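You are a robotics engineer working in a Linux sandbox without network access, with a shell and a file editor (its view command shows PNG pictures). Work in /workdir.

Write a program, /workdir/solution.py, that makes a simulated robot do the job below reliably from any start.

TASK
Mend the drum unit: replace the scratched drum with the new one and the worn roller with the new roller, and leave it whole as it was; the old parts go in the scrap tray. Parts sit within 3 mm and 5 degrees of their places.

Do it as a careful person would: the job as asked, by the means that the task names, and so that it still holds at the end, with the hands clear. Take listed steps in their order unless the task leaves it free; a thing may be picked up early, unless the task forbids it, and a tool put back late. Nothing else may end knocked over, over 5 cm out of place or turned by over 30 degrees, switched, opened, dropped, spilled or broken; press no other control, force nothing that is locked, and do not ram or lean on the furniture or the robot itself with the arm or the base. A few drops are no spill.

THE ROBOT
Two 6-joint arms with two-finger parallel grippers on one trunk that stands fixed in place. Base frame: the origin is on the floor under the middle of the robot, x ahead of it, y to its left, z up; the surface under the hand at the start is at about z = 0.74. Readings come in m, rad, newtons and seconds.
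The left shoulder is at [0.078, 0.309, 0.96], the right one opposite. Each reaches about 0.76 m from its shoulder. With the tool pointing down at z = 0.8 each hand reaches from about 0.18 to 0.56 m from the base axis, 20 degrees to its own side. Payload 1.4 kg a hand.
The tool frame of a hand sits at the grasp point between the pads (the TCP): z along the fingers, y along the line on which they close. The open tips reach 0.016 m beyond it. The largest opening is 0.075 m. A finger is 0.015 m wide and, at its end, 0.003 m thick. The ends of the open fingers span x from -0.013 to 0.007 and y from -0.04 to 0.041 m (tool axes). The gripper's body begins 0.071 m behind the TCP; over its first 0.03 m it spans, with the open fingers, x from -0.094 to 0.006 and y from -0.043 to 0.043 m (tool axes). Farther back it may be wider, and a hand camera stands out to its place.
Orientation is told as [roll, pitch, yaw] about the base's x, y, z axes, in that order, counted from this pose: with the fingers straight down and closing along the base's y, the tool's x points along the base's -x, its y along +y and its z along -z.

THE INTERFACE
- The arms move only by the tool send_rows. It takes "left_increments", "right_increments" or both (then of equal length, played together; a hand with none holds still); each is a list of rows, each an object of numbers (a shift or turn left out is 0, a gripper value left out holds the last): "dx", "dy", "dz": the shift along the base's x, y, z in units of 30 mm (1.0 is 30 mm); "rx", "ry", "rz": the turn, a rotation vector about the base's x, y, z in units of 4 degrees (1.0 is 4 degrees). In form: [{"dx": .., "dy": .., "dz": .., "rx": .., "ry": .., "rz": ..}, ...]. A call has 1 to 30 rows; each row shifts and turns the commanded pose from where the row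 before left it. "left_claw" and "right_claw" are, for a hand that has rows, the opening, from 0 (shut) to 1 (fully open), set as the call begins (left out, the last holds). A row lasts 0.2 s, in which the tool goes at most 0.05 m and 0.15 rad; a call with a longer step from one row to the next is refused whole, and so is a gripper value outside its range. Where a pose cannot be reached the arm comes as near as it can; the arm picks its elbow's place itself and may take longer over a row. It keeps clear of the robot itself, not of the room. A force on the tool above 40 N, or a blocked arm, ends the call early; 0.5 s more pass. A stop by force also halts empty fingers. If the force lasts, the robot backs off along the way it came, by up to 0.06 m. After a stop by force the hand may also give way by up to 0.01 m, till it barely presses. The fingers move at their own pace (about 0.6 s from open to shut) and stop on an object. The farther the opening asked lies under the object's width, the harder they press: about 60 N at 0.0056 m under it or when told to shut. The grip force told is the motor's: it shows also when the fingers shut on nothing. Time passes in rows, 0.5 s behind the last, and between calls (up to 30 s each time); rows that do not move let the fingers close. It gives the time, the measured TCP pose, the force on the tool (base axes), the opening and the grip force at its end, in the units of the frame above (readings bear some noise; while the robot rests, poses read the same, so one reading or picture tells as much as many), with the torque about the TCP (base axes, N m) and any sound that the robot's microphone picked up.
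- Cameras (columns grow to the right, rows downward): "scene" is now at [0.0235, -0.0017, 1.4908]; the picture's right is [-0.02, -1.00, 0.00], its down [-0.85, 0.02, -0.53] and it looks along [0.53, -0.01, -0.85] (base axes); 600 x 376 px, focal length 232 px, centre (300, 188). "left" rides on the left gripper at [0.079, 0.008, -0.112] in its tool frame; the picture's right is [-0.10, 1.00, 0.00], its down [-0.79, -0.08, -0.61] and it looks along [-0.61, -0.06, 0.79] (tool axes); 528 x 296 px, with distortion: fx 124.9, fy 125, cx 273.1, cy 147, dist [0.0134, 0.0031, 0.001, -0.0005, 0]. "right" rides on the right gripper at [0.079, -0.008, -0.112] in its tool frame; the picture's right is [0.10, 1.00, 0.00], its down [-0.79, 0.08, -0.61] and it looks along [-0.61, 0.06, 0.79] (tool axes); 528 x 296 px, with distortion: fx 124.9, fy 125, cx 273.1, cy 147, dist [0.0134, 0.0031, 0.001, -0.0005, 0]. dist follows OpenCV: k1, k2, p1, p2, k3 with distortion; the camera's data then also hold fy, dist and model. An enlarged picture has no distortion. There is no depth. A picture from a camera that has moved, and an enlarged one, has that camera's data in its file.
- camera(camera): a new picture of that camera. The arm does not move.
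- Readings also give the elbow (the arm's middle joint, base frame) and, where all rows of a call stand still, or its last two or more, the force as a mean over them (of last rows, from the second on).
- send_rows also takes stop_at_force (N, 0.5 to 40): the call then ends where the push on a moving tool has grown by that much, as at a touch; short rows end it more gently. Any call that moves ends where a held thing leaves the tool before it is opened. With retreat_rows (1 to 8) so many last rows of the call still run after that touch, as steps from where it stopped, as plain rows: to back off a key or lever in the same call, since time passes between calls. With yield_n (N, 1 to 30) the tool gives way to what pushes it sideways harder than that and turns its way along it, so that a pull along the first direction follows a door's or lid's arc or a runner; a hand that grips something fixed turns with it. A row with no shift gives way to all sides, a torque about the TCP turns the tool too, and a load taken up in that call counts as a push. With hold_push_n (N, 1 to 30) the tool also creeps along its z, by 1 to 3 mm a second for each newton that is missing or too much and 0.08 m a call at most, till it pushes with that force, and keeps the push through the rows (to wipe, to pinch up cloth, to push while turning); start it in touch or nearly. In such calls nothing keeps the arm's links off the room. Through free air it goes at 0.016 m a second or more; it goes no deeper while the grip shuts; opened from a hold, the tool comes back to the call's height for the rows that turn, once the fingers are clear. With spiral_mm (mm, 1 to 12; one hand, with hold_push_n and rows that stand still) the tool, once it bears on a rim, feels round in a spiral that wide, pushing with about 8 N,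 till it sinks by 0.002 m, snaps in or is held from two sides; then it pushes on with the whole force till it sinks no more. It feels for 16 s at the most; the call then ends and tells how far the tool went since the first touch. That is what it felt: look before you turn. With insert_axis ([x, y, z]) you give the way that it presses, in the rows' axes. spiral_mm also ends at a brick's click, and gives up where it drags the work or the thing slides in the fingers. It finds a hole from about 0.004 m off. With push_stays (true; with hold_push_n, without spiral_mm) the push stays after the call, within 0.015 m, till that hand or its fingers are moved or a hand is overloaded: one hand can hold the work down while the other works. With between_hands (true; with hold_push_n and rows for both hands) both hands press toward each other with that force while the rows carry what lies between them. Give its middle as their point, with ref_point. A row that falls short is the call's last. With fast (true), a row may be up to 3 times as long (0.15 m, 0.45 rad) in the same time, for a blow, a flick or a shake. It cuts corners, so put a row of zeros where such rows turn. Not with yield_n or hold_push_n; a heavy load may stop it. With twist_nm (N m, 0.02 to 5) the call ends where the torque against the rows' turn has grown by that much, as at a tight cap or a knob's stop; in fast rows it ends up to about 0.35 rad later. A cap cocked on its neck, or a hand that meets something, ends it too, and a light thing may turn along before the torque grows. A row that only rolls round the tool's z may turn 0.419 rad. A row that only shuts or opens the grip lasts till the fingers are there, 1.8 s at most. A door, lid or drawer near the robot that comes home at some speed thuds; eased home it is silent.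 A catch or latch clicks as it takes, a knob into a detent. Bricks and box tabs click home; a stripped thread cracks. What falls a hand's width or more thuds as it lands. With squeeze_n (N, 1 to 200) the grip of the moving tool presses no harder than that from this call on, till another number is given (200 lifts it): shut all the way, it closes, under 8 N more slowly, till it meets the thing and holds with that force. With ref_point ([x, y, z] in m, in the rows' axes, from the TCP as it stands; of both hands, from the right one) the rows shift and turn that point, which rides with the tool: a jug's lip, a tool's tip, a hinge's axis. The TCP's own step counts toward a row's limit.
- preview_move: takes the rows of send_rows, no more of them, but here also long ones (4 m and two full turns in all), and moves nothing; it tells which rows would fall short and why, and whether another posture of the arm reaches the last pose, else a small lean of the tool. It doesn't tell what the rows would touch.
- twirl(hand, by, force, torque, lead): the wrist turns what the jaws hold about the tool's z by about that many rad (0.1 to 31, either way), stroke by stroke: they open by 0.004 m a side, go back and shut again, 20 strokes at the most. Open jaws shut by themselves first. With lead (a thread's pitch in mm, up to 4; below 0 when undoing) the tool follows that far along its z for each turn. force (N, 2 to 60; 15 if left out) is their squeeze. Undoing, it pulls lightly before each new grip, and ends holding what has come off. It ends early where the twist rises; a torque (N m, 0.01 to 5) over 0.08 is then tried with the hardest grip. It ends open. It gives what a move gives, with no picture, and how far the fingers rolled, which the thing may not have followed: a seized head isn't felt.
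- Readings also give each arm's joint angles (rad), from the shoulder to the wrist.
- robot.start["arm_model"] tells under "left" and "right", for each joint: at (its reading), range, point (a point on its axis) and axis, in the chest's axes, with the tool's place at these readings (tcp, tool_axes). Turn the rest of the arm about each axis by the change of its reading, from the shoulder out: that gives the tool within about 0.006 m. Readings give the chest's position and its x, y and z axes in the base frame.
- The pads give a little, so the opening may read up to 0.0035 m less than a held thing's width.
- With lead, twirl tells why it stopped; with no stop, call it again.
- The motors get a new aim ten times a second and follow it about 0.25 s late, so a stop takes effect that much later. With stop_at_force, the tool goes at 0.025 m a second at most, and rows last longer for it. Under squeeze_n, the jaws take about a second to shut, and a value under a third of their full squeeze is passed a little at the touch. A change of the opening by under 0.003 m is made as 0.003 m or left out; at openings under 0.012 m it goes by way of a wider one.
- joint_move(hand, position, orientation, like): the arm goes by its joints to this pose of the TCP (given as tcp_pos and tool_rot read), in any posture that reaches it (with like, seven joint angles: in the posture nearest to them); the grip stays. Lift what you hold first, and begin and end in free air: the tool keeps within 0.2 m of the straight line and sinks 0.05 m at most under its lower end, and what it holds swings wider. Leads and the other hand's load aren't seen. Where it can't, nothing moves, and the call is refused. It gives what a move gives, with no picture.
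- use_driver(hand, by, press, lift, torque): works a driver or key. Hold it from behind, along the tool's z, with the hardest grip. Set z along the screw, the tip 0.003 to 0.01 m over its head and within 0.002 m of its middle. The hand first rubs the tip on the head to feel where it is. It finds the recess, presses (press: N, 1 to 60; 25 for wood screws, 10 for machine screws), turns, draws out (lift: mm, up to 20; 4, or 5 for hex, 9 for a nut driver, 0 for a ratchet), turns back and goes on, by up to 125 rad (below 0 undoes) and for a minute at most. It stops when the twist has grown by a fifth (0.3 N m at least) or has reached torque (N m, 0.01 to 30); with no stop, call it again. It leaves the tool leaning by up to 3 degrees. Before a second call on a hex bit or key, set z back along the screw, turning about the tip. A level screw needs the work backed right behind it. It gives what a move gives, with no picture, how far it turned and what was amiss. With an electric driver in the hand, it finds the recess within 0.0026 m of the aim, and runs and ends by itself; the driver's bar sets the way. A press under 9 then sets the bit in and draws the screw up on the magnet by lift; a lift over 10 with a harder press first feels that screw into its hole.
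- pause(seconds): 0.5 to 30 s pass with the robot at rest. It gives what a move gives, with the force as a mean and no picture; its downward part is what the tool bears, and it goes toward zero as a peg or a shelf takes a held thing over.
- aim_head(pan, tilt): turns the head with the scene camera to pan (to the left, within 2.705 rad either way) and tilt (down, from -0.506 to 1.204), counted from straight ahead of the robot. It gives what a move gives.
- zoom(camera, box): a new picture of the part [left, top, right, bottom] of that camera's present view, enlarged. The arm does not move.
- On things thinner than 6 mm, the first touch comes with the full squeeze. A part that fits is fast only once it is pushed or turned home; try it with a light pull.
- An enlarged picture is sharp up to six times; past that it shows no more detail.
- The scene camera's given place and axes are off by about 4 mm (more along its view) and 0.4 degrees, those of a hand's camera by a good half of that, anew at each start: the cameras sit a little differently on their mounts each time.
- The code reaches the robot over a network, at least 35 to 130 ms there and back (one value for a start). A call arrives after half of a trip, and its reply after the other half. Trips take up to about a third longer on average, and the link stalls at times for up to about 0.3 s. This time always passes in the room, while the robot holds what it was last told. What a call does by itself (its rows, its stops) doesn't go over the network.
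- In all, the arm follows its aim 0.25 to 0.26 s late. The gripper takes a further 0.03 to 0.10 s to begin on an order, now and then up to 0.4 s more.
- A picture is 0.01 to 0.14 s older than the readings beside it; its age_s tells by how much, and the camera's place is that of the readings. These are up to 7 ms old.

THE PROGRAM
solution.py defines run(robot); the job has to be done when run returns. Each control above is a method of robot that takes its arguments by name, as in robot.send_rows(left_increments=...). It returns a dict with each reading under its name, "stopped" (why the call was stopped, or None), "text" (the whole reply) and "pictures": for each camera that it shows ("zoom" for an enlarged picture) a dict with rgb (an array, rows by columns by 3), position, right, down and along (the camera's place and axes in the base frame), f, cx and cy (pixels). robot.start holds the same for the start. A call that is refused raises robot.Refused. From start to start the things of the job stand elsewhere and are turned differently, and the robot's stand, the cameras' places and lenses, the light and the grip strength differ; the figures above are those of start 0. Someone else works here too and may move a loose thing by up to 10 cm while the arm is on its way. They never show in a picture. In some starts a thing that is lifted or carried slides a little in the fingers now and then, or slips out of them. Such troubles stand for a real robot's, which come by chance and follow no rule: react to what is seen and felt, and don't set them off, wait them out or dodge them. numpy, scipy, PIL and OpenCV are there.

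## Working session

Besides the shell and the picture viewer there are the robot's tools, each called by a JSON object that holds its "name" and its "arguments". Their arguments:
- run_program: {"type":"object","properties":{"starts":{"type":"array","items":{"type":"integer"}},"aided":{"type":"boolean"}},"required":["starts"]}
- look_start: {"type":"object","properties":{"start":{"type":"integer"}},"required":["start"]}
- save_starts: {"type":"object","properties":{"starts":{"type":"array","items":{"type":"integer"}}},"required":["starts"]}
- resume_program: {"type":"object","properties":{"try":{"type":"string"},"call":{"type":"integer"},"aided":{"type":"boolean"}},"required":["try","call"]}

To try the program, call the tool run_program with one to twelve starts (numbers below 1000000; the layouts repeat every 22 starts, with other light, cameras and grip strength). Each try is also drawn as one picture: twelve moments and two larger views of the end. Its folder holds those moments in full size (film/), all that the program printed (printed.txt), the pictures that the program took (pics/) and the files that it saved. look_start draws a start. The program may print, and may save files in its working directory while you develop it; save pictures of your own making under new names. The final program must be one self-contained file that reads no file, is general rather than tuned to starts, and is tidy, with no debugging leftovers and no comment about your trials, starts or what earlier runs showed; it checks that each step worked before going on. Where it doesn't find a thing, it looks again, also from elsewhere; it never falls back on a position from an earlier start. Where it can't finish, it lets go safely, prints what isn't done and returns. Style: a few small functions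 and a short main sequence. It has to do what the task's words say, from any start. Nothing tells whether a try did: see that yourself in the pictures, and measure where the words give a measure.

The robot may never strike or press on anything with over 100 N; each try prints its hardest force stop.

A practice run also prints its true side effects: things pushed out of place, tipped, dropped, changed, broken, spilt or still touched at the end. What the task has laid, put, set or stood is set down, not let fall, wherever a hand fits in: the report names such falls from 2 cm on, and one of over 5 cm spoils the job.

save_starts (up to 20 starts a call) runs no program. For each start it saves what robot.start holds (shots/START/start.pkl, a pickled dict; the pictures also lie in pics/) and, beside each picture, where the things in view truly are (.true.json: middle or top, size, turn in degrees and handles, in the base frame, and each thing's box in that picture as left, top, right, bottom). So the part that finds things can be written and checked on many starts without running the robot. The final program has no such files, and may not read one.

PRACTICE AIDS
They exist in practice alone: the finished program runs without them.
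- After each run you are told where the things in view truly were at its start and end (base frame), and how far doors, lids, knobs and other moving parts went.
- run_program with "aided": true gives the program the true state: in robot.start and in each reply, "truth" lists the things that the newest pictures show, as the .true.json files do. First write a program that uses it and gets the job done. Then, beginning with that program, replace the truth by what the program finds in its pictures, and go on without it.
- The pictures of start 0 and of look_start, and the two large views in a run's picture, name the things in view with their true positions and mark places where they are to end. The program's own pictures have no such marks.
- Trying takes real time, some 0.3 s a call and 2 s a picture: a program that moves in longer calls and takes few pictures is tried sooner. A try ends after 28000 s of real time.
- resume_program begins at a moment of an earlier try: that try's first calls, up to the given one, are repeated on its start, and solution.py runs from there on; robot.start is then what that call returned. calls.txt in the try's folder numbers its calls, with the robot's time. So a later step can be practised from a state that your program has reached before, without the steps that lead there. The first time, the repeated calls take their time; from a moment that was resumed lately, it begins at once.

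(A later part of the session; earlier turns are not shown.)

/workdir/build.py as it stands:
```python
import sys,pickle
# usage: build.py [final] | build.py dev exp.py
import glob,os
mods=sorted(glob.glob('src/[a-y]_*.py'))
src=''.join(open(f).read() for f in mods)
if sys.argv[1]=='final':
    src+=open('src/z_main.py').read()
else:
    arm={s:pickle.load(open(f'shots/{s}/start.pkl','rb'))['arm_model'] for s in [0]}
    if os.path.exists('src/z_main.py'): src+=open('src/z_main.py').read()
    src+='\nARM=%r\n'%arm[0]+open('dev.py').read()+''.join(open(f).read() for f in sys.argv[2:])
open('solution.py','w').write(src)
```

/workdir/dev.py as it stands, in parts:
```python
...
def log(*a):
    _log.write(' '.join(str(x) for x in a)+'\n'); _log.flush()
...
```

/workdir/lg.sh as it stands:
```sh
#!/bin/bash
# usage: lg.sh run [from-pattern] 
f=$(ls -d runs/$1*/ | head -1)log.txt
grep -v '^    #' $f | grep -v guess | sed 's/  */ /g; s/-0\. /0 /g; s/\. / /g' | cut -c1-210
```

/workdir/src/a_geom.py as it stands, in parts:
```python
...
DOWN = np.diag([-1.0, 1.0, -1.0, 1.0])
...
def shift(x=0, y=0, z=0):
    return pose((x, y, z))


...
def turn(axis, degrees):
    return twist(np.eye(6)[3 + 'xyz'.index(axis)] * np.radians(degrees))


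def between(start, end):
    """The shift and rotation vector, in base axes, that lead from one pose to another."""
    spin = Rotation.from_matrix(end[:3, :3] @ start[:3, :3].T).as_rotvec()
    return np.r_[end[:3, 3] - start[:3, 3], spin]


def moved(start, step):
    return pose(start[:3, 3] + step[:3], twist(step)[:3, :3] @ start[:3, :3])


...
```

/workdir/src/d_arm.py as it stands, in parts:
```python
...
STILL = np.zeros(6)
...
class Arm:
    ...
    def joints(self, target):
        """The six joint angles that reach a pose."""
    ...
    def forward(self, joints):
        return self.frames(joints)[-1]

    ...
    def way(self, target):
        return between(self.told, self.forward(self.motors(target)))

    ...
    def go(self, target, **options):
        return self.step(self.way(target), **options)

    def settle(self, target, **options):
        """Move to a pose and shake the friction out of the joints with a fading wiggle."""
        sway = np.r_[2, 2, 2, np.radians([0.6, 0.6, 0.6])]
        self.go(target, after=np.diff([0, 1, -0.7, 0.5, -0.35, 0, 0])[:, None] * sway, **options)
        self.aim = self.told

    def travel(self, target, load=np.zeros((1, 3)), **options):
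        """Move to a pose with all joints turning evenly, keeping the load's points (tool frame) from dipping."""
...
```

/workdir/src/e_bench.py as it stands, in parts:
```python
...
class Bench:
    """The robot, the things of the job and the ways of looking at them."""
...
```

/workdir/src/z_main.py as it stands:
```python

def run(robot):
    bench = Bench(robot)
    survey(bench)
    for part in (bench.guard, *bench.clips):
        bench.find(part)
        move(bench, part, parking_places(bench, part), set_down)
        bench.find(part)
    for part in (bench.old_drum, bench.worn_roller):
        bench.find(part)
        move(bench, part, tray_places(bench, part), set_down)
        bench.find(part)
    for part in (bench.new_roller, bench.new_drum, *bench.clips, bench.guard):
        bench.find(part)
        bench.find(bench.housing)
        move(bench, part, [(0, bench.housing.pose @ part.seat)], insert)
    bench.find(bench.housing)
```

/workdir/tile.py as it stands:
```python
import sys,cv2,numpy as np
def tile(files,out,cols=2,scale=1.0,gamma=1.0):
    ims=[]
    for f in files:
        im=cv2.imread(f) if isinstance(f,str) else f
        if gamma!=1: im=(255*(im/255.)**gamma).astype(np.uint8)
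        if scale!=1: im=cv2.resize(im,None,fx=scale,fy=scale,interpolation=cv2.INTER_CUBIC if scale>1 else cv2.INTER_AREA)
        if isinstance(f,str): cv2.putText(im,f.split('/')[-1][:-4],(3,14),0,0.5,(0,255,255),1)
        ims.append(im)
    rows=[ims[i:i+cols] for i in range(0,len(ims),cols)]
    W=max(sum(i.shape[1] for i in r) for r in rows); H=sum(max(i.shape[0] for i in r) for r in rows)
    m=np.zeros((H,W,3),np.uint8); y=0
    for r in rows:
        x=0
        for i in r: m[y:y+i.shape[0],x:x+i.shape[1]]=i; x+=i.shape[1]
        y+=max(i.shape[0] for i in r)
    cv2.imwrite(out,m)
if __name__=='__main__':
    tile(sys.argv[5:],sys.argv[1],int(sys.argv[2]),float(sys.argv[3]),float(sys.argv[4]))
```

```bash
cd /workdir && ./lg.sh 019 | sed -n '/move new roller/,$p' | sed 's/H-true[^]]*\]//; s/| at [^]]*\]//' | grep -v ' v1 H' ; grep -nE 'heard|stopp|click' runs/019_start0/log.txt | sed 's/  */ /g' | cut -c1-220
```

```text
move new roller #195
take left new roller #195
 f075 #199 v2 nr62 | nr[-1.7 2.5 3.4 0 0 1.3] hand[1.2 -1.3 1.2 0.1 0 -0.2]  nr-true[2.5 4.4 -2.6 1.7]
 f076 #199 v2 nr78 | nr[-2.2 -1.7 3 0 -0.2 0.8] hand[1 -3 1 0.1 0.1 -0.4]  nr-true[3.1 3.8 -3 1.2]
 f077 #203 v3 nr84 | nr[-0.8 -0.4 -0.5 -0.1 1 -0.1] hand[-0.4 -0.2 -0.2 0 -0.3 0]  nr-true[2.5 3.1 -3.5 1.1]
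 f078 #207 v3 nr82 | nr[-0.4 -0.7 -1 -0.1 0.9 -0.2] hand[-0.7 0.3 -0.4 0 -0.2 -0.1]  nr-true[2.3 2.3 -4.4 0.9]
 grip [-38.6 0 12 0 -10 0 ] 12
insert left new roller #211
 f080 #216 v2 H94 nr69 | hand[0 -2.3 0.2 0.2 1.3 0.6] H[0 0 0 0 0 0] nr[0.5 0.5 2.6 0 -2.9 0.2]   nr-true[1.4 2.4 0.7 0.2]
line_up left new roller #216
 f082 #220 v3 H95 nr86 | hand[-0.2 0.2 0.6 0.2 0.2 0] H[0 0 0 0 0 0] nr[0 1.3 -0.5 0.1 0.6 0.1]   nr-true[3 2.3 -0.8 -0.3]
 misfit [0.6 2 4.9] [-0.6 0.8 -3.5 0 0.9 0.2]
 f084 #224 v3 H93 nr87 | hand[0.6 0.7 -0.2 -0.1 -0.1 0] H[0 0 0 0 0 0] nr[0 0.1 -0.4 0.1 0.2 0.1]   nr-true[3 1.9 -0.4 0.5]
 misfit [0.7 1.6 1.2] [ 0.7 1.5 0.9 0.3 0 0.2]
 f086 #228 v3 H94 nr85 | hand[-0.4 -0.2 0 0.1 0.2 0] H[0 0 0 0 0 0] nr[0.1 0.1 -0.4 0.1 -0.1 0.1]   nr-true[2.8 1.6 -1.4 0.2]
 misfit [0.1 0.4 0.3] [ 0.1 0.2 0 -0.1 0.1 -0.2]
 f088 #232 v2 H81 nr64 | hand[0.7 -0.2 -0.5 -0.6 -0.4 0.4] H[0 0 0 0 0 0] nr[0.1 -0.4 0.5 -0.1 -0.3 -0.2]   nr-true[2.6 2.3 0.1 0.1]
release left new roller housing #232
 f089 #237 v1 nd73 | nd[0 0 0 0 0 0]  nd-true[4.5 3.3 -6 0.5]
move new drum #238
take left new drum #238
 f091 #242 v2 nd65 | nd[-0.7 0.3 0.7 0 0.1 0.2] hand[0.4 -3 0.5 0.3 0 0.5]  nd-true[3.8 3.4 -5.3 0.7]
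 f092 #242 v2 nd64 | nd[0.4 -1.4 4.2 0 0.1 0.1] hand[-0.1 -0.9 1 0.1 0 -0.1]  nd-true[-1.7 5.6 -1.8 0.6]
 f093 #246 v3 nd55 | nd[0.9 -1.4 -1.3 0 -0.3 -0.8] hand[-0.1 -0.5 -0.3 0 0 -0.2]  nd-true[5 2.3 -6.5 -0.1]
 f094 #246 v3 nd66 | nd[1 -3.1 -0.9 0 0.2 -0.7] hand[-0.5 -0.5 -0.3 0 -0.1 -0.3]  nd-true[-1.4 0.7 -6.2 0]
 f095 #250 v3 nd73 | nd[0.8 1.1 -0.2 -0.1 -0.2 0.4] hand[-0.5 1 -0.2 -0.1 0 -0.3]  nd-true[-0.9 1.9 -6.4 0.4]
 grip [-37.9 0 8 0 -10 0 ] 24
insert left new drum #254
 f097 #259 v2 H97 nr74 nd72 | hand[1.6 -1.1 -0.4 0.8 0.2 -0.2] H[0 0 0 0 0 0] nd[0.9 0.9 0.9 0 -0.9 0.2]   nd-true[2.5 2.1 -1.1 -0.1]
line_up left new drum #259
 f099 #263 v3 H85 nr88 nd93 | hand[0.8 -0.2 1.2 -0.1 0.1 0] H[0 0 0 0 0 0] nd[-0.2 0.1 1 0.1 -0.1 0]   nd-true[2.2 2.5 -0.3 0.3]
 misfit [0.3 1 0.7] [0.3 1 0.5 0.2 0 0 ]
 f101 #267 v3 H93 nr88 nd92 | hand[-0.7 0.2 -0.9 -0.3 0.4 -0.1] H[0 0 0 0 0 0] nd[0 0.2 -0.2 0 0.1 0]   nd-true[1.9 1.7 -0.8 0.4]
 misfit [0.1 0.7 1.2] [ 0.1 -0.4 0.2 0.3 0.6 0.1]
 f103 #271 v2 H76 nr56 nd83 | hand[1.2 -0.2 0.8 -1.4 -0.7 0.4] H[0 0 0 0 0 0] nd[-0.3 -0.3 3.2 0 -0.5 -0.1]   nd-true[0.7 2.8 1.6 0.1]
release left new drum housing #271
 f104 #276 v1 c84 | c[0 0 0 0 0 -0.1]  c-true[1.9 2.2 0.5 -0.5]
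move clip #277
take left clip #277
 f106 #281 v2 c52 | c[-0.3 0.2 -0.9 0.1 -0.1 -0.2] hand[-1.1 1.9 -0.5 -0.1 -0.1 0]  c-true[2.1 2.5 -0.4 -0.7]
 f107 #281 v2 c27 | c[-0.1 1.1 -1.4 0.2 0.1 2.5] hand[-0.4 0.1 -0.3 0 0 0]  c-true[-0.5 2.1 -0.9 -10.6]
 f108 #285 v3 c19 | c[-0.2 -1 -1.3 0.5 -0.5 -2.4] hand[-0.1 0.1 -0.3 0.1 0.1 0]  c-true[1.1 2.6 -1.8 -3.1]
 f109 #285 v3 c92 | c[1.3 -1.2 -2.1 0.5 0.1 -6.6] hand[0 0.1 -0.5 0.1 0 -0.1]  c-true[1.2 8.1 -2.6 -0.9]
 f110 #289 v3 c93 | c[-0.5 -0.1 -0.2 0.1 0.2 0.2] hand[0 0 0 0 0 0]  c-true[1.1 8.6 -2.8 -0.7]
 grip [ -0.5 0 11.5 0 -10 0 ] 24.2
insert left clip #293
 f112 #298 v2 H81 nd94 nr45 c42 | hand[-2.6 -1.8 -1.7 1.2 -0.4 -0.3] H[0 0 0 0 0 0] c[0.3 0.3 0 0.2 0.1 0.2]   c-true[2.1 2.8 0.6 -0.3]
line_up left clip #298
 f114 #302 v3 H82 nd91 nr54 c91 | hand[-1.4 0.7 -0.1 0 1.2 -0.2] H[0 0 0 0 0 0] c[0.5 -0.9 -0.5 0.8 0.3 0.4]   c-true[2.3 0.5 0.4 0.7]
 misfit [2.3 0.7 0.2] [ 2.2 0.6 -0.1 1 1.3 0.5]
 f116 #306 v3 H82 nd92 nr54 c75 | hand[1.2 -0.1 -0.3 0 -1 0.1] H[0 0 0 0 0 0] c[-0.1 0 0.1 -0.1 0.4 -0.1]   c-true[1.3 1.9 0.6 0]
 misfit [1.5 1.2 0.1] [-1.4 -1.2 0.1 -0.1 -0.2 -0.2]
 f118 #310 v3 H83 nd93 nr45 c72 | hand[0.2 0 -0.4 0.1 0 0] H[0 0 0 0 0 0] c[0 0 0 0 0.1 0]   c-true[1.8 2.4 0.9 0.2]
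 misfit [0.8 0.3 0.4] [-0.8 0.3 0.4 -0.2 0 0 ]
 f120 #314 v3 H83 nd90 nr54 c69 | hand[0.4 -0.1 0.1 0.1 0.1 -0.1] H[0 0 0 0 0 0] c[0 0 0 0 -0.1 0]   c-true[1.6 2.3 1 0.1]
 misfit [0.8 0.1 0.6] [-0.7 0.1 -0.5 -0.1 0.1 -0.1]
 f122 #330 v2 H87 nd94 nr54 c0 | hand[-0.4 1.8 -2.1 -0.4 -0.6 0] H[0 0 0 0 0 0] c[0.2 0 0.2 -0.2 0 0.3]   c-true[1.8 1.8 -0.7 0.5]
release left clip housing #330
 f123 #335 v1 c77 | c[0.1 0 0 0 0 0]  c-true[2 1.4 0.5 -0.1]
move clip #336
take right clip #336
 f125 #340 v2 c91 | c[0.3 0.4 -1 0.1 -0.2 0.4] hand[0 -1.1 -0.8 0.1 0 0]  c-true[2.4 1.2 -0.5 0.3]
 f126 #344 v3 c93 | c[-1.5 -0.4 -1.6 0 -0.6 -1.3] hand[0 0 -0.4 0 -0.1 0]  c-true[2 2.6 -2.1 -1]
 grip [ 0.5 0 11.5 0 -10 180 ] 24.2
insert right clip #348
 f128 #353 v2 H84 c84 nd94 nr54 c58 | hand[-1.3 0.8 -0.1 0.1 0.2 0] H[0 0 0 0 0 0] c[-0.4 -0.5 0.2 0 0.3 -0.1]   c-true[1.7 5.2 -1.6 0.4]
line_up right clip #353
 f130 #357 v3 H80 c84 nd93 nr36 c73 | hand[-0.5 0.7 1.3 0.2 -0.5 -0.2] H[0 0 0 0 0 0] c[0.8 -0.3 0.7 0 -0.3 -0.1]   c-true[1.4 3.3 -1.5 -0.5]
 misfit [1 1.5 0.1] [ 1 -1.4 0 -0.1 0.2 0.1]
 f132 #361 v3 H80 c84 nd93 nr45 c64 | hand[1.1 -0.2 -0.5 0 0 0.1] H[0 0 0 0 0 0] c[0.4 0.3 0.5 0 0 0.1]   c-true[2 3.4 -1.2 0.4]
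 misfit [1 2.2 0.3] [ 1 2.2 0.3 0.2 -0.1 -0.1]
 f134 #365 v3 H81 c84 nd94 nr54 c78 | hand[0.2 -0.3 0.2 0.1 0 0.1] H[0 0 0 0 0 0] c[0.4 -0.3 0.4 -0.1 0.1 0]   c-true[1.7 2.9 -1 -0.5]
 misfit [0.4 1.1 0.5] [ 0.4 -1.1 0.5 0 0.1 0 ]
 f136 #369 v3 H81 c84 nd94 nr36 c79 | hand[0 0.2 0 0 0 0] H[0 0 0 0 0 0] c[0.3 0 0.3 0 0.1 0]   c-true[1.6 2.2 -1.1 0.3]
 misfit [1.1 0.3 0.4] [ 1.1 -0.2 0.4 0 0.1 -0.1]
 f138 #373 v3 H84 c84 nd92 nr26 c82 | hand[-0.3 -0.3 -1.2 -0.1 0.6 0] H[0 0 0 0 0 0] c[0.2 0.5 0.3 -0.1 0.2 0.2]   c-true[1.9 2.5 0.1 -0.3]
 misfit [1.2 2.3 1.6] [-1.2 2.3 1.6 -0.3 -0.1 0.2]
 f140 #377 v3 H81 c84 nd93 nr45 c75 | hand[-0.2 0.4 1.1 0 -0.7 -0.2] H[0 0 0 0 0 0] c[0.1 -0.5 0.1 0.2 0 -0.2]   c-true[1.4 2.5 -0.9 0.3]
 misfit [0.8 3.4 2.4] [ 0.7 -3.4 -2.4 0.3 0.6 -0.1]
 f142 #386 v2 H83 c84 nd96 nr45 c8 | hand[0.4 -0.9 -1.8 0.4 -1.4 -0.1] H[0 0 0 0 0 0] c[0.1 0 0.1 0.1 0 0.1]   c-true[1.6 0.6 -0.8 -0.4]
release right clip housing #386
 f143 #391 v1 G97 | G[0 0 0 0 0 0]  G-true[2.3 2.2 -0.7 -0.2]
move guard #392
take right guard #392
 f145 #396 v2 G98 | G[0 -0.6 1.2 0.1 0.8 0.3] hand[-0.6 -2 1.8 0.8 -0.1 -0.4]  G-true[1.8 2.2 0.5 0.1]
 f146 #400 v3 G96 | G[0.1 0.5 -1.1 -0.1 -0.3 -0.1] hand[-0.8 -0.7 1.1 0.2 -0.2 0]  G-true[2.2 2.1 -0.5 -0.1]
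 grip [ 0 -0.6 11.8 0 -10 90 ] 58
insert right guard #404
 f148 #409 v2 H83 c89 c59 nd93 nr18 G98 | hand[0 1.7 0.8 0.5 0.5 0.2] H[0 0 0 0 0 0] G[-0.3 -0.1 0 -0.1 0.2 0.1]   G-true[2.5 1.8 -0.9 0.1]
line_up right guard #409
 f150 #412 v2 H86 c92 c56 nd81 nr26 G98 | hand[0.2 0 0 -0.1 0 0] H[0 0.1 0 0 0 0] G[0 -0.1 0.1 -0.2 0 0]   G-true[2.1 2.1 -1 0.1]
 misfit [1 0.4 0.8] [-1 -0.3 -0.6 0.1 0.1 0.1]
 f152 #415 v2 H82 c88 c91 nd42 nr54 G98 | hand[-0.1 -0.5 0.7 -0.1 -0.1 0] H[0.1 0.2 0 0 0 0] G[-0.1 0 0.1 0.1 0 0]   G-true[2.2 2 -1.6 0.2]
 misfit [1 1 1.1] [-0.9 0.7 0.7 -0.1 0.2 0.1]
 f154 #418 v2 H81 c92 c75 nd68 nr26 G98 | hand[0.3 0.5 0.2 -0.1 0.2 0] H[0 0.2 0 0 0 0.1] G[0 0 -0.1 -0.1 0 0]   G-true[2.6 1.9 -1.5 0.1]
 misfit [0.3 0.3 1.3] [ 0.3 0.2 -1.3 -0.4 -0.1 0.1]
 f156 #427 v2 H78 c90 c80 nd78 nr38 G98 | hand[-1.2 0.2 -2.9 -0.3 -0.7 0.1] H[0 0.1 0 0 0 0] G[-0.1 -0.2 0.3 -3.4 -0.3 -0.1]   G-true[2.8 1.9 -1.4 0.1]
release right guard housing #427
65: #49 r t 78.2 p [452.5 -72.4 843.2] [ 0.4 -8.7 -2. ] F [-0.5 -0.6 -2.7] g 59.1 60 ['heard: pop']
75: #57 r t 96.7 p [336.5 -72.2 786. ] [ 0.6 -9. -2. ] F [-0.5 -0.5 0.2] g 59.1 60 ['stopped in row 6 (right hand): the force on the tool changed by as much as was asked; the ']
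108: #89 l t 144.2 p [424.3 51.7 839.1] [ -1.2 -10.4 -93.8] F [-0.1 -0.4 -2.9] g 23.0 60 ['heard: pop']
118: #97 l t 162.1 p [324.1 243. 766.4] [ -0.8 -11.3 -93.8] F [ 0.9 -0.3 0.7] g 23.0 60 ['stopped in row 6 (left hand): the force on the tool changed by as much as was asked; the c']
152: #130 r t 212.0 p [ 423.7 -205.6 815.7] [ 2. -9.7 87.3] F [2.2 0.5 3.1] g 23.0 60 ['heard: pop']
164: #140 r t 236.4 p [ 315.4 -254.6 766.3] [ 2. -9.8 86.9] F [1. 0.8 1.1] g 23.0 60 ['stopped in row 5 (right hand): the force on the tool changed by as much as was asked; the ']
192: #163 r t 274.8 p [ 519.5 -329.4 765.7] [ 1.6 -8.8 -3.7] F [ 0.9 0.1 -1.2] g 22.7 60 ['stopped in row 4 (right hand): the force on the tool changed by as much as was asked; the ']
219: #186 r t 313.1 p [ 515. -281.6 767.2] [ 1.3 -9. -3.9] F [-1.7 0.3 -0.4] g 10.9 60 ['stopped in row 2 (right hand): the force on the tool changed by as much as was asked; the ']
220: #187 r t 314.1 p [ 515. -281.4 766.1] [ 1.3 -8.9 -3.9] F [ 0.3 0.9 -0.7] g 10.9 60 ['stopped in row 2 (right hand): the force on the tool changed by as much as was asked; the ']
221: #188 r t 315.0 p [ 515. -281.2 766.1] [ 1.3 -8.9 -3.9] F [-1.5 -0.3 -0.8] g 10.9 60 ['stopped in row 2 (right hand): the force on the tool changed by as much as was asked; the ']
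360: #318 l t 471.1 p [420.8 55.7 812.1] [ -2.2 -11.6 -94.6] F [ 0. -1.7 26.6] g 23.0 60 ['heard: snap']
361: #319 l t 472.6 p [423.8 54. 817.3] [ -1.2 -12.1 -94.7] F [-1.6 -0.6 13.7] g 23.0 60 ['stops so far: 1, the hardest at 43 N', 'stopped in row 5 (left hand): the force on the tool passed its limit at 43 N (the reading
362: #320 l t 474.9 p [423.5 53.7 817.2] [ -1. -12.1 -94.8] F [-3.1 2.1 14.9] g 23.0 60 ['stops so far: 2, the hardest at 45 N', 'stopped in row 9 (left hand): the force on the tool passed its limit at 45 N (the readings
363: #321 l t 477.2 p [423.3 53.6 817.2] [ -0.9 -12. -94.8] F [-1.5 0.4 16.3] g 23.0 60 ['stops so far: 3, the hardest at 47 N', 'stopped in row 9 (left hand): the force on the tool passed its limit at 47 N (the readings
364: #322 l t 479.6 p [423.3 53.8 817.3] [ -0.5 -12.2 -94.9] F [ 1.8 -1.4 15.8] g 23.0 60 ['stops so far: 4, the hardest at 47 N', 'stopped in row 9 (left hand): the force on the tool passed its limit at 43 N (the readin
365: #323 l t 482.1 p [423. 53.8 817.1] [ -0.1 -12.7 -95. ] F [-3. 0.4 15.4] g 23.0 60 ['stops so far: 5, the hardest at 47 N', 'stopped in row 10 (left hand): the force on the tool passed its limit at 44 N (the reading'
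366: #324 l t 484.5 p [422.9 53.9 817.1] [ 0.3 -13. -95. ] F [ 1.5 -1.3 15.9] g 23.0 60 ['stops so far: 6, the hardest at 47 N', 'stopped in row 10 (left hand): the force on the tool passed its limit at 44 N (the reading
367: #325 l t 486.8 p [422.6 53.8 816.8] [ 0.9 -13.4 -95.2] F [ 1.7 -1.3 15.6] g 23.0 60 ['stops so far: 7, the hardest at 47 N', 'stopped in row 10 (left hand): the force on the tool passed its limit at 42 N (the readin
368: #326 l t 489.6 p [421.2 53.1 816.7] [ 1.1 -13.8 -95.3] F [-0.3 0.5 15. ] g 23.0 60 ['stops so far: 8, the hardest at 47 N', 'stopped in row 11 (left hand): the force on the tool passed its limit at 44 N (the reading
369: #327 l t 492.2 p [420.6 53. 816.4] [ 1.7 -14.2 -95.6] F [-2.1 2.2 15.4] g 23.0 60 ['stops so far: 9, the hardest at 47 N', 'stopped in row 11 (left hand): the force on the tool passed its limit at 45 N (the reading'
474: #423 r t 611.3 p [446.7 -76.9 815.3] [ -0.1 -10.1 -0.9] F [-0.6 0.3 26.4] g 59.1 60 ['heard: snap', 'stops so far: 9, the hardest at 47 N']
```

```bash
cd /workdir && grep -E '^    #(2[23][0-9]|26[89]|27[0-4]|31[5-9]|37[89]|38[0-9]|419|42[0-9]|3[0-8]) ' runs/019_start0/log.txt | sed 's/  */ /g; s/.stops so far[^]]*//' | cut -c1-130; cd runs/019_start0; python3 ../../tile.py ../../v/a.png 1 0.85 1 f094.jpg f108.jpg f120.jpg f122.jpg
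```

```text
 #31 l t 47.9 p [458.6 47.4 791.8] [-24.2 -0.7 -3.6] F [ 0.3 0.4 -1.5] g 0.0 46 
 #32 l t 48.9 p [457.2 48.7 788.8] [-24.2 -0.7 -3.6] F [ 3.8 -1.1 -0.6] g 0.0 46 
 #33 l t 50.0 p [457.7 48.3 788. ] [-24.4 -0.8 -3.6] F [ 3.4 -1.5 1.8] g 0.0 46 
 #34 l t 51.2 p [457.3 47.8 787.7] [-24.4 -0.8 -3.6] F [0.2 0.1 3.3] g 0.0 46 
 #35 l t 52.4 p [456.8 47.5 787. ] [-24.8 -0.6 -3.6] F [-2.2 1.9 5.2] g 0.0 46 
 #36 l t 54.5 p [456.1 48.6 785. ] [-24.4 -0.8 -3.5] F [-1.3 1.9 14.6] g 0.0 46 
 #37 l t 56.7 p [453.9 50.4 781.6] [-24.2 -0.2 -3.5] F [-1.3 2. 25.5] g 0.0 46 
 #38 r t 60.8 p [452.5 -70.1 872.2] [ 0.2 -10.1 1.8] F [-6.2 -5. -1. ] g 70.0 0 
 #221 l t 356.0 p [424.4 -39.8 822.1] [ 9. -7.3 -95.7] F [-1.6 2.3 -0.4] g 10.9 60 
 #225 l t 359.3 p [423.6 -38.7 821.6] [ 8.6 -7.2 -96. ] F [-2.4 2.2 0.2] g 10.9 60 
 #229 l t 364.0 p [423.9 -39. 780.4] [ 8.8 -7.3 -95.6] F [ 1.8 -2. 1.1] g 10.9 60 
 #230 l t 365.2 p [423.9 -38.5 779.1] [ 8.7 -7.2 -95.6] F [ 0.6 -1.1 2.2] g 10.9 60 
 #233 l t 367.3 p [423.5 -38.5 778.2] [ 8.6 -7.1 -95.6] F [-3. 2.8 -0.3] g 21.8 0 
 #234 l t 368.9 p [422.4 -37.7 810.3] [ 8.4 -6.9 -95.7] F [-0.1 0.6 -1.5] g 21.8 0 
 #235 l t 369.8 p [420.8 -38. 855.5] [ 8.3 -6.9 -95.7] F [-0.4 1.3 -1.7] g 21.8 0 
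 #236 l t 374.8 p [257.4 414.8 982.1] [-2.2 -0.1 -5. ] F [2.9 1.1 0.7] g 21.8 0 
 #239 l t 379.8 p [439.8 158.8 854.1] [-0.4 -7.5 9.6] F [-5.6 2.4 0.6] g 35.8 0 
 #268 l t 412.9 p [424.1 -40.2 793.7] [ 9.4 -9. -96. ] F [ 2.6 -2.7 1.1] g 22.7 60 
 #269 l t 414.1 p [423.6 -40.3 792.9] [ 9.7 -8.9 -96.2] F [ 3.7 -2.6 1.9] g 22.7 60 
 #272 l t 416.3 p [422.4 -39.6 791.9] [ 9.1 -8.9 -95.7] F [-3. 3.1 0.8] g 33.6 0 
 #273 l t 417.9 p [421.3 -38.7 825.1] [ 8.9 -8.8 -95.6] F [-0.7 0.6 -0.5] g 33.6 0 
 #274 l t 418.9 p [420.1 -38.7 855.7] [ 8.9 -8.8 -95.6] F [ 0.7 0.3 -1.9] g 33.6 0 
 #315 l t 466.4 p [424.6 52.2 820.5] [ -2.1 -11.6 -94.7] F [0.3 1.2 1.1] g 23.0 60 
 #316 l t 467.6 p [424.5 52.4 820. ] [ -2. -11.6 -94.7] F [ 2.1 -1.1 6.8] g 23.0 60 
 #317 l t 469.3 p [423.3 53. 818.2] [ -1.9 -11.7 -94.7] F [ 2.9 -1.7 17.5] g 23.0 60 
 #318 l t 471.1 p [420.8 55.7 812.1] [ -2.2 -11.6 -94.6] F [ 0. -1.7 26.6] g 23.0 60 ['heard: snap']
 #319 l t 472.6 p [423.8 54. 817.3] [ -1.2 -12.1 -94.7] F [-1.6 -0.6 13.7] g 23.0 60 []
 #378 r t 549.8 p [ 422.2 -205.2 816.8] [ 1.9 -9.7 88.4] F [-4.4 -2.3 1.2] g 23.0 60 []
 #379 r t 550.9 p [ 422.2 -205.2 815.8] [ 1.9 -9.7 88.4] F [0.6 0.3 2.8] g 23.0 60 []
 #380 r t 552.1 p [ 422.4 -206. 815. ] [ 2. -9.7 88.3] F [-2.7 -0.6 8.4] g 23.0 60 []
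 #381 r t 553.7 p [ 421.7 -206.4 814. ] [ 2.4 -9.6 88.2] F [-1.8 1.2 19.3] g 23.0 59 []
 #382 r t 555.2 p [ 417.9 -206.5 809.2] [ 3.2 -9.3 88.2] F [-1.6 0.5 26.3] g 23.0 60 []
 #383 r t 556.6 p [ 417.1 -207.5 806.8] [ 3.4 -9.2 88.1] F [ 0.6 1.7 37.4] g 23.0 60 []
 #384 r t 558.6 p [ 421.9 -206.6 814.1] [ 2.5 -9.1 88.3] F [-1.5 0.7 16.4] g 23.0 60 []
 #387 r t 560.7 p [ 419.6 -207.2 814.3] [ 3. -9.1 88.1] F [-2.8 1.2 17.9] g 33.9 0 []
 #388 r t 562.2 p [ 417.3 -207.5 839.9] [ 3.5 -9.1 88.2] F [-0.7 0.3 -1. ] g 33.9 0 []
 #389 r t 563.0 p [ 416.5 -208.2 851.1] [ 3.5 -9.1 88.1] F [ 1.1 -0.1 -2.2] g 33.9 0 []
 #419 r t 605.4 p [449.3 -73.6 823.8] [ 0.2 -9.8 -0.9] F [4.7 2.4 1.1] g 59.1 60 []
 #420 r t 606.5 p [448.9 -73.4 822.9] [ 0.2 -9.7 -0.8] F [-0.4 -0.7 2.4] g 59.1 61 []
 #421 r t 607.7 p [448.5 -73.6 822.1] [ 0.2 -9.7 -0.8] F [-0.8 -0.5 5.9] g 59.1 60 []
 #422 r t 609.5 p [448.3 -74.6 819.6] [ 0.2 -10. -0.9] F [ 3.7 1.1 14.9] g 59.1 60 []
 #423 r t 611.3 p [446.7 -76.9 815.3] [ -0.1 -10.1 -0.9] F [-0.6 0.3 26.4] g 59.1 60 ['heard: snap', ]
 #424 r t 613.0 p [445.2 -78.6 809.6] [ -0.3 -10.5 -0.9] F [ 2.9 2.7 36.2] g 59.1 60 []
 #425 r t 615.4 p [449.6 -74.9 818.2] [ 0.5 -11.9 -0.9] F [-2.5 -1.4 14.4] g 59.1 60 []
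 #428 r t 617.9 p [449.2 -75.3 817.5] [ 0.4 -12. -0.9] F [ 0.4 0.3 14.4] g 70.0 0 []
 #429 r t 619.5 p [444. -78.7 842.4] [ -0.4 -10.4 -0.8] F [ 1.3 -0.5 -1.7] g 70.0 0 []
```

View /workdir/v/a.png

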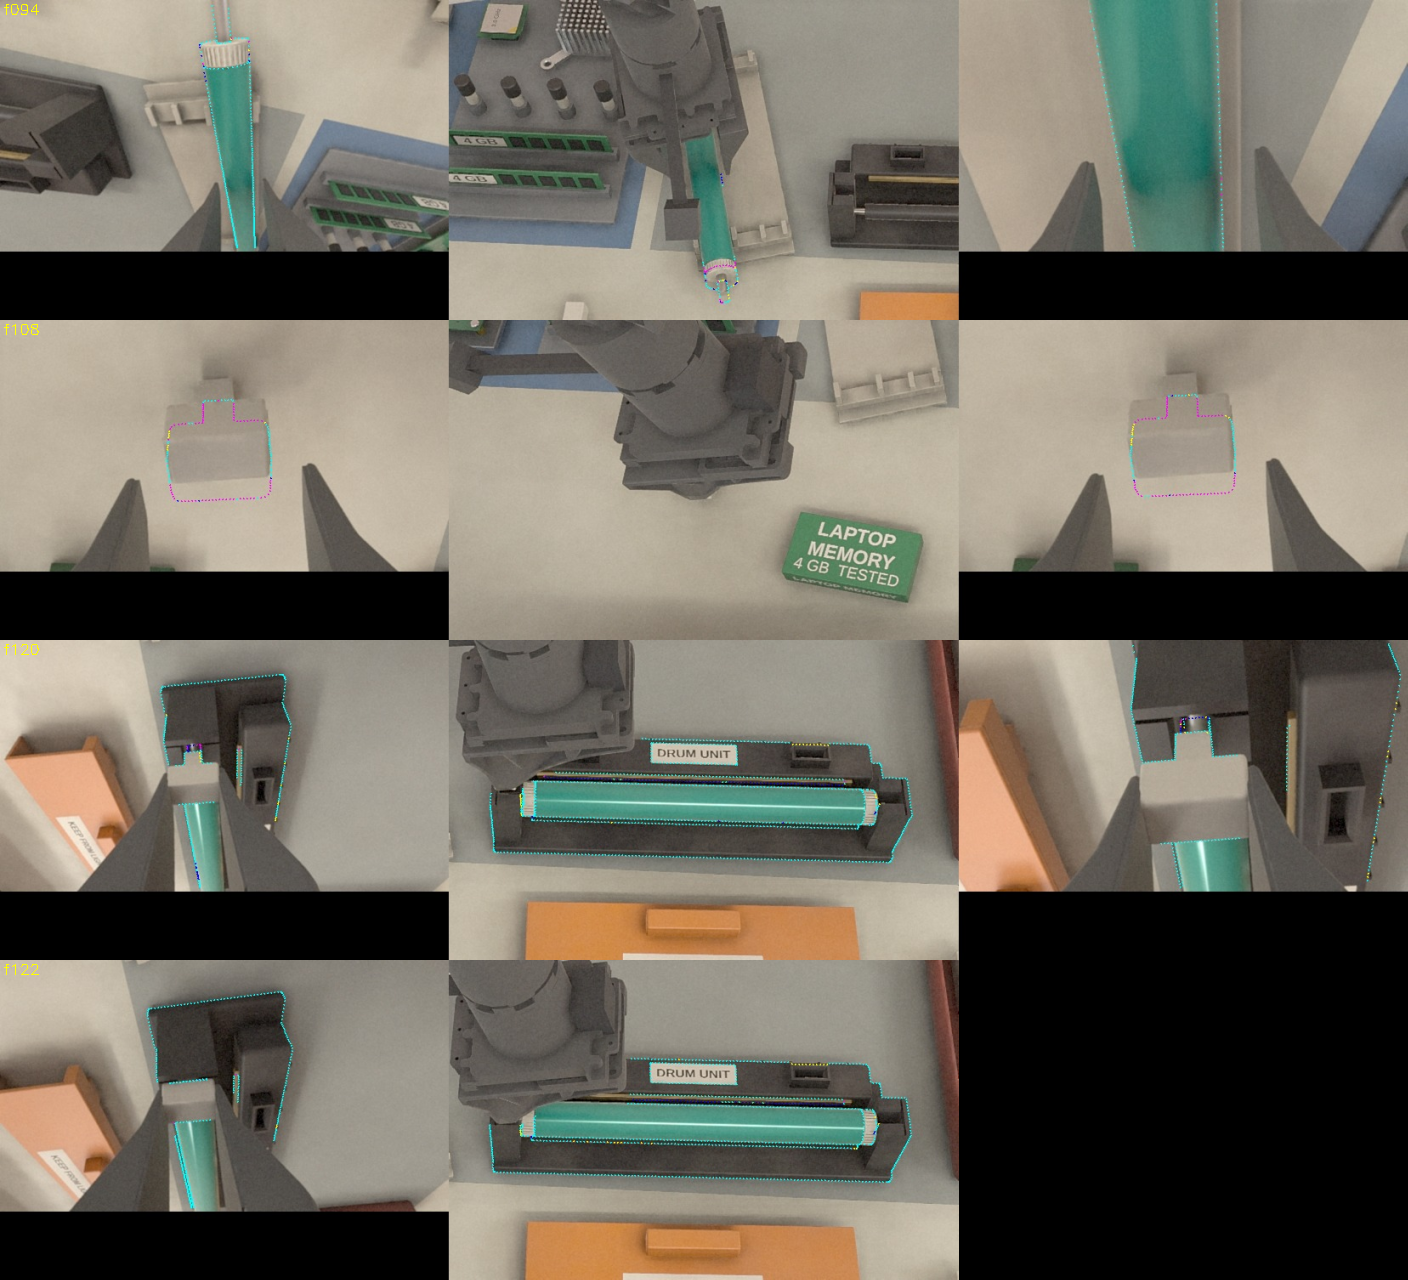

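```bash
cd /workdir && cat > exp_s.py <<'E'

def _run(robot):
    bench=Bench(robot); rng=np.random.default_rng(1)
    for arm in bench.arms: arm.travel(arm.home,gap=0)
    def jstep(arm,amp,seq):
        q=arm.joints(arm.told); s=between(arm.forward(q),arm.forward(q+np.radians(amp))); return np.diff(seq)[:,None]*s
    fade=[0,1,-0.7,0.5,-0.35,0,0]; fade2=[0,1,1,-.75,-.75,.55,.55,-.4,-.4,.25,.25,0,0]
    modes={'plain':lambda arm:[STILL],
      'cart':lambda arm:np.diff(fade)[:,None]*np.r_[2,2,2,np.radians([.6,.6,.6])],
      'jfade':lambda arm:jstep(arm,[.5,-.5,.5,-.8,-.8,.8],fade),
      'jfade2':lambda arm:jstep(arm,[.5,-.5,.5,-.8,-.8,.8],fade2),
      'uni':lambda arm:jstep(arm,[.7,-.7,.7,-1,-1,1],[0,1,1,.5,0,0])}
    for arm,T in ((bench.arms[1],shift(422,-205,900)@turn('z',88)@turn('y',-10)@DOWN),(bench.arms[0],shift(470,20,900)@turn('z',-40)@turn('y',-20)@DOWN)):
        arm.travel(T); arm.settle(T)
        for name,m in modes.items():
            E=[];A=[]
            for k in range(3):
                G=moved(T,rng.normal(size=6)*np.r_[2,2,2,np.radians([.5,.5,.5])]); e=[]
                for it in range(3):
                    arm.go(G,after=m(arm)); w=arm.way(G); e.append((norm(w[:2]),np.degrees(norm(w[3:])))); A.append(np.degrees(arm.joints(arm.aim)-arm.joints(arm.told)))
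                E.append(e)
            E=np.sqrt((np.array(E)**2).mean(0)); log(arm.name,name,'xy',E[:,0].round(2).tolist(),'rot',E[:,1].round(2).tolist(),'dq sd',np.std(A,0).round(2).tolist())
        arm.travel(arm.home)
E
python3 build.py dev exp_s.py
```

```text
(no output)
```

{"name": "run_program", "arguments": {"starts": [1,2,3]}}

```text
start 1: the program ran to its end; ended at 206 s after 98 calls; force stops 0; side effects: none; picture: runs/020_start1/film.png
truly, at the start (base frame, m): drum housing middle [0.428, 0.124, 0.77], turned -69.0 degrees; new roller middle [0.524, 0.341, 0.758], turned -8.0 degrees; new drum middle [0.53, 0.386, 0.764], turned -8.0 degrees; drum guard middle [0.424, 0.122, 0.796], turned -69.0 degrees; bearing clip middle [0.364, 0.237, 0.802], turned -69.0 degrees; bearing clip middle [0.456, -0.003, 0.802], turned -69.0 degrees; scratched drum middle [0.41, 0.117, 0.784], turned -69.0 degrees; scrap top [0.555, -0.113, 0.744], turned -90.0 degrees; memory carton middle [0.275, 0.34, 0.748], turned -98.0 degrees; roller rest middle [0.527, 0.366, 0.752], turned -8.0 degrees; push pin middle [0.512, 0.455, 0.766], turned 90.0 degrees; memory card middle [0.435, 0.512, 0.761], turned -90.0 degrees; scrap tray middle [0.555, -0.113, 0.756], turned -90.0 degrees; push pin middle [0.512, 0.493, 0.766], turned 90.0 degrees; memory card middle [0.47, 0.512, 0.761], turned -90.0 degrees; push pin middle [0.512, 0.531, 0.766], turned 90.0 degrees
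truly, at the end (base frame, m): drum housing middle [0.428, 0.124, 0.77], turned -69.0 degrees; new roller middle [0.524, 0.341, 0.758], turned -8.0 degrees; new drum middle [0.53, 0.386, 0.764], turned -8.0 degrees; drum guard middle [0.424, 0.122, 0.796], turned -69.0 degrees; bearing clip middle [0.364, 0.237, 0.802], turned -69.0 degrees; bearing clip middle [0.456, -0.003, 0.802], turned -69.0 degrees; scratched drum middle [0.41, 0.117, 0.784], turned -69.0 degrees; worn roller middle [0.41, 0.117, 0.766], turned -69.0 degrees; scrap top [0.555, -0.113, 0.744], turned -90.0 degrees; memory carton middle [0.275, 0.34, 0.748], turned -98.0 degrees; memory card middle [0.435, 0.512, 0.761], turned -90.0 degrees; memory card middle [0.47, 0.512, 0.761], turned -90.0 degrees; push pin middle [0.512, 0.455, 0.766], turned 90.0 degrees; push pin middle [0.512, 0.493, 0.766], turned 90.0 degrees; push pin middle [0.512, 0.531, 0.766], turned 90.0 degrees; push pin middle [0.512, 0.569, 0.766], turned 90.0 degrees

start 2: the program ran to its end; ended at 208 s after 98 calls; force stops 0; side effects: none; picture: runs/020_start2/film.png
truly, at the start (base frame, m): drum housing middle [0.412, 0.02, 0.77], turned -72.0 degrees; new roller middle [0.548, 0.215, 0.758], turned 8.0 degrees; new drum middle [0.471, 0.287, 0.752], turned -177.0 degrees; drum guard middle [0.408, 0.018, 0.796], turned -72.0 degrees; bearing clip middle [0.355, 0.136, 0.802], turned -72.0 degrees; bearing clip middle [0.433, -0.108, 0.802], turned -72.0 degrees; scratched drum middle [0.394, 0.014, 0.784], turned -72.0 degrees; scrap top [0.555, -0.213, 0.744], turned -90.0 degrees; memory carton middle [0.275, 0.24, 0.748], turned -98.0 degrees; roller rest middle [0.544, 0.24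, 0.752], turned 8.0 degrees; push pin middle [0.512, 0.355, 0.766], turned 90.0 degrees; memory card middle [0.435, 0.412, 0.761], turned -90.0 degrees; push pin middle [0.512, 0.393, 0.766], turned 90.0 degrees; memory card middle [0.47, 0.412, 0.761], turned -90.0 degrees; scrap tray middle [0.555, -0.213, 0.756], turned -90.0 degrees; push pin middle [0.512, 0.431, 0.766], turned 90.0 degrees
truly, at the end (base frame, m): drum housing middle [0.412, 0.02, 0.77], turned -72.0 degrees; new roller middle [0.548, 0.215, 0.758], turned 8.0 degrees; new drum middle [0.471, 0.287, 0.752], turned -177.0 degrees; drum guard middle [0.408, 0.018, 0.796], turned -72.0 degrees; bearing clip middle [0.355, 0.136, 0.802], turned -72.0 degrees; bearing clip middle [0.433, -0.108, 0.802], turned -72.0 degrees; scratched drum middle [0.394, 0.014, 0.784], turned -72.0 degrees; worn roller middle [0.394, 0.014, 0.766], turned -72.0 degrees; scrap top [0.555, -0.213, 0.744], turned -90.0 degrees; memory card middle [0.435, 0.412, 0.761], turned -90.0 degrees; memory carton middle [0.275, 0.24, 0.748], turned -98.0 degrees; memory card middle [0.47, 0.412, 0.761], turned -90.0 degrees; push pin middle [0.512, 0.431, 0.766], turned 90.0 degrees; push pin middle [0.512, 0.393, 0.766], turned 90.0 degrees; push pin middle [0.512, 0.469, 0.766], turned 90.0 degrees; push pin middle [0.512, 0.355, 0.766], turned 90.0 degrees

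start 3: the program ran to its end; ended at 203 s after 98 calls; force stops 0; side effects: none; picture: runs/020_start3/film.png
truly, at the start (base frame, m): drum housing middle [0.435, -0.067, 0.77], turned -98.0 degrees; new roller middle [0.523, 0.141, 0.758], turned 1.0 degrees; new drum middle [0.523, 0.186, 0.764], turned 1.0 degrees; drum guard middle [0.431, -0.066, 0.796], turned -98.0 degrees; bearing clip middle [0.435, 0.062, 0.802], turned -98.0 degrees; bearing clip middle [0.399, -0.191, 0.802], turned -98.0 degrees; scratched drum middle [0.417, -0.064, 0.784], turned -98.0 degrees; scrap top [0.555, -0.313, 0.744], turned -90.0 degrees; memory carton middle [0.275, 0.14, 0.748], turned -98.0 degrees; memory card middle [0.435, 0.312, 0.761], turned -90.0 degrees; roller rest middle [0.523, 0.166, 0.752], turned 1.0 degrees; push pin middle [0.512, 0.255, 0.766], turned 90.0 degrees; memory card middle [0.47, 0.312, 0.761], turned -90.0 degrees; push pin middle [0.512, 0.293, 0.766], turned 90.0 degrees; scrap tray middle [0.555, -0.313, 0.756], turned -90.0 degrees; push pin middle [0.512, 0.331, 0.766], turned 90.0 degrees
truly, at the end (base frame, m): drum housing middle [0.435, -0.067, 0.77], turned -98.0 degrees; new roller middle [0.523, 0.141, 0.758], turned 1.0 degrees; new drum middle [0.523, 0.186, 0.764], turned 1.0 degrees; drum guard middle [0.431, -0.066, 0.796], turned -98.0 degrees; bearing clip middle [0.435, 0.062, 0.802], turned -98.0 degrees; bearing clip middle [0.399, -0.191, 0.802], turned -98.0 degrees; scratched drum middle [0.417, -0.064, 0.784], turned -98.0 degrees; scrap top [0.555, -0.313, 0.744], turned -90.0 degrees; memory card middle [0.435, 0.312, 0.761], turned -90.0 degrees; memory card middle [0.47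, 0.312, 0.761], turned -90.0 degrees; push pin middle [0.512, 0.369, 0.766], turned 90.0 degrees; push pin middle [0.512, 0.331, 0.766], turned 90.0 degrees; push pin middle [0.512, 0.293, 0.766], turned 90.0 degrees; memory carton middle [0.275, 0.14, 0.748], turned -98.0 degrees; main board middle [0.52, 0.54, 0.759], turned -90.0 degrees; push pin middle [0.512, 0.255, 0.766], turned 90.0 degrees
```

```bash
cd /workdir && for s in 1 2 3; do grep -v '^    #' runs/020_start$s/log.txt; echo; done
```

```text
right plain xy [1.02, 0.44, 0.57] rot [0.38, 0.24, 0.28] dq sd [0.07, 0.16, 0.21, 0.2, 0.11, 0.11]
right cart xy [0.49, 1.0, 0.95] rot [0.27, 0.23, 0.2] dq sd [0.06, 0.17, 0.29, 0.25, 0.07, 0.12]
right jfade xy [0.55, 1.06, 0.96] rot [0.32, 0.24, 0.32] dq sd [0.07, 0.11, 0.19, 0.14, 0.07, 0.12]
right jfade2 xy [0.95, 0.52, 0.76] rot [0.23, 0.42, 0.32] dq sd [0.09, 0.11, 0.24, 0.23, 0.14, 0.14]
right uni xy [1.22, 0.72, 0.83] rot [0.4, 0.32, 0.14] dq sd [0.09, 0.1, 0.17, 0.15, 0.05, 0.22]
left plain xy [0.66, 0.63, 0.78] rot [0.39, 0.12, 0.15] dq sd [0.06, 0.19, 0.25, 0.23, 0.08, 0.1]
left cart xy [1.15, 1.4, 0.85] rot [0.37, 0.28, 0.38] dq sd [0.06, 0.21, 0.37, 0.27, 0.13, 0.11]
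left jfade xy [1.17, 1.14, 0.98] rot [0.29, 0.24, 0.16] dq sd [0.06, 0.11, 0.31, 0.19, 0.09, 0.09]
left jfade2 xy [1.52, 1.67, 1.25] rot [0.31, 0.26, 0.4] dq sd [0.07, 0.14, 0.38, 0.22, 0.15, 0.13]
left uni xy [1.14, 1.18, 0.85] rot [0.25, 0.18, 0.28] dq sd [0.07, 0.21, 0.46, 0.34, 0.07, 0.11]

right plain xy [0.8, 1.0, 0.86] rot [0.25, 0.28, 0.29] dq sd [0.09, 0.12, 0.2, 0.19, 0.1, 0.17]
right cart xy [1.04, 0.73, 0.79] rot [0.25, 0.32, 0.18] dq sd [0.06, 0.12, 0.21, 0.2, 0.12, 0.12]
right jfade xy [0.78, 0.97, 0.57] rot [0.29, 0.26, 0.22] dq sd [0.03, 0.15, 0.22, 0.17, 0.12, 0.05]
right jfade2 xy [0.45, 0.55, 0.53] rot [0.26, 0.2, 0.34] dq sd [0.05, 0.13, 0.2, 0.17, 0.1, 0.19]
right uni xy [0.6, 0.85, 1.03] rot [0.31, 0.41, 0.29] dq sd [0.05, 0.08, 0.12, 0.11, 0.1, 0.19]
left plain xy [0.72, 0.85, 0.44] rot [0.54, 0.21, 0.11] dq sd [0.07, 0.17, 0.37, 0.34, 0.16, 0.24]
left cart xy [0.78, 1.07, 0.57] rot [0.32, 0.21, 0.21] dq sd [0.04, 0.09, 0.24, 0.15, 0.1, 0.07]
left jfade xy [0.92, 0.99, 1.16] rot [0.36, 0.29, 0.39] dq sd [0.07, 0.2, 0.42, 0.34, 0.07, 0.1]
left jfade2 xy [1.1, 0.83, 1.14] rot [0.29, 0.24, 0.21] dq sd [0.05, 0.17, 0.39, 0.28, 0.1, 0.13]
left uni xy [0.66, 1.29, 0.96] rot [0.19, 0.32, 0.28] dq sd [0.05, 0.22, 0.46, 0.36, 0.1, 0.09]

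right plain xy [0.95, 0.63, 0.83] rot [0.53, 0.17, 0.15] dq sd [0.06, 0.17, 0.31, 0.38, 0.21, 0.21]
right cart xy [1.97, 0.99, 0.99] rot [0.13, 0.3, 0.33] dq sd [0.1, 0.18, 0.24, 0.15, 0.09, 0.15]
right jfade xy [1.64, 1.48, 0.81] rot [0.25, 0.24, 0.26] dq sd [0.1, 0.18, 0.28, 0.16, 0.07, 0.17]
right jfade2 xy [1.55, 1.15, 1.57] rot [0.22, 0.31, 0.19] dq sd [0.1, 0.16, 0.33, 0.25, 0.1, 0.09]
right uni xy [0.77, 0.58, 0.76] rot [0.43, 0.26, 0.32] dq sd [0.1, 0.1, 0.14, 0.15, 0.12, 0.12]
left plain xy [0.97, 0.89, 1.09] rot [0.58, 0.24, 0.26] dq sd [0.07, 0.3, 0.53, 0.41, 0.22, 0.22]
left cart xy [1.07, 1.25, 1.05] rot [0.35, 0.36, 0.27] dq sd [0.06, 0.19, 0.41, 0.26, 0.07, 0.13]
left jfade xy [0.88, 0.61, 0.96] rot [0.28, 0.27, 0.26] dq sd [0.04, 0.18, 0.33, 0.22, 0.07, 0.12]
left jfade2 xy [1.32, 1.02, 0.56] rot [0.36, 0.3, 0.32] dq sd [0.07, 0.2, 0.36, 0.29, 0.13, 0.12]
left uni xy [0.71, 0.65, 1.2] rot [0.33, 0.19, 0.19] dq sd [0.05, 0.15, 0.2, 0.16, 0.08, 0.07]
```

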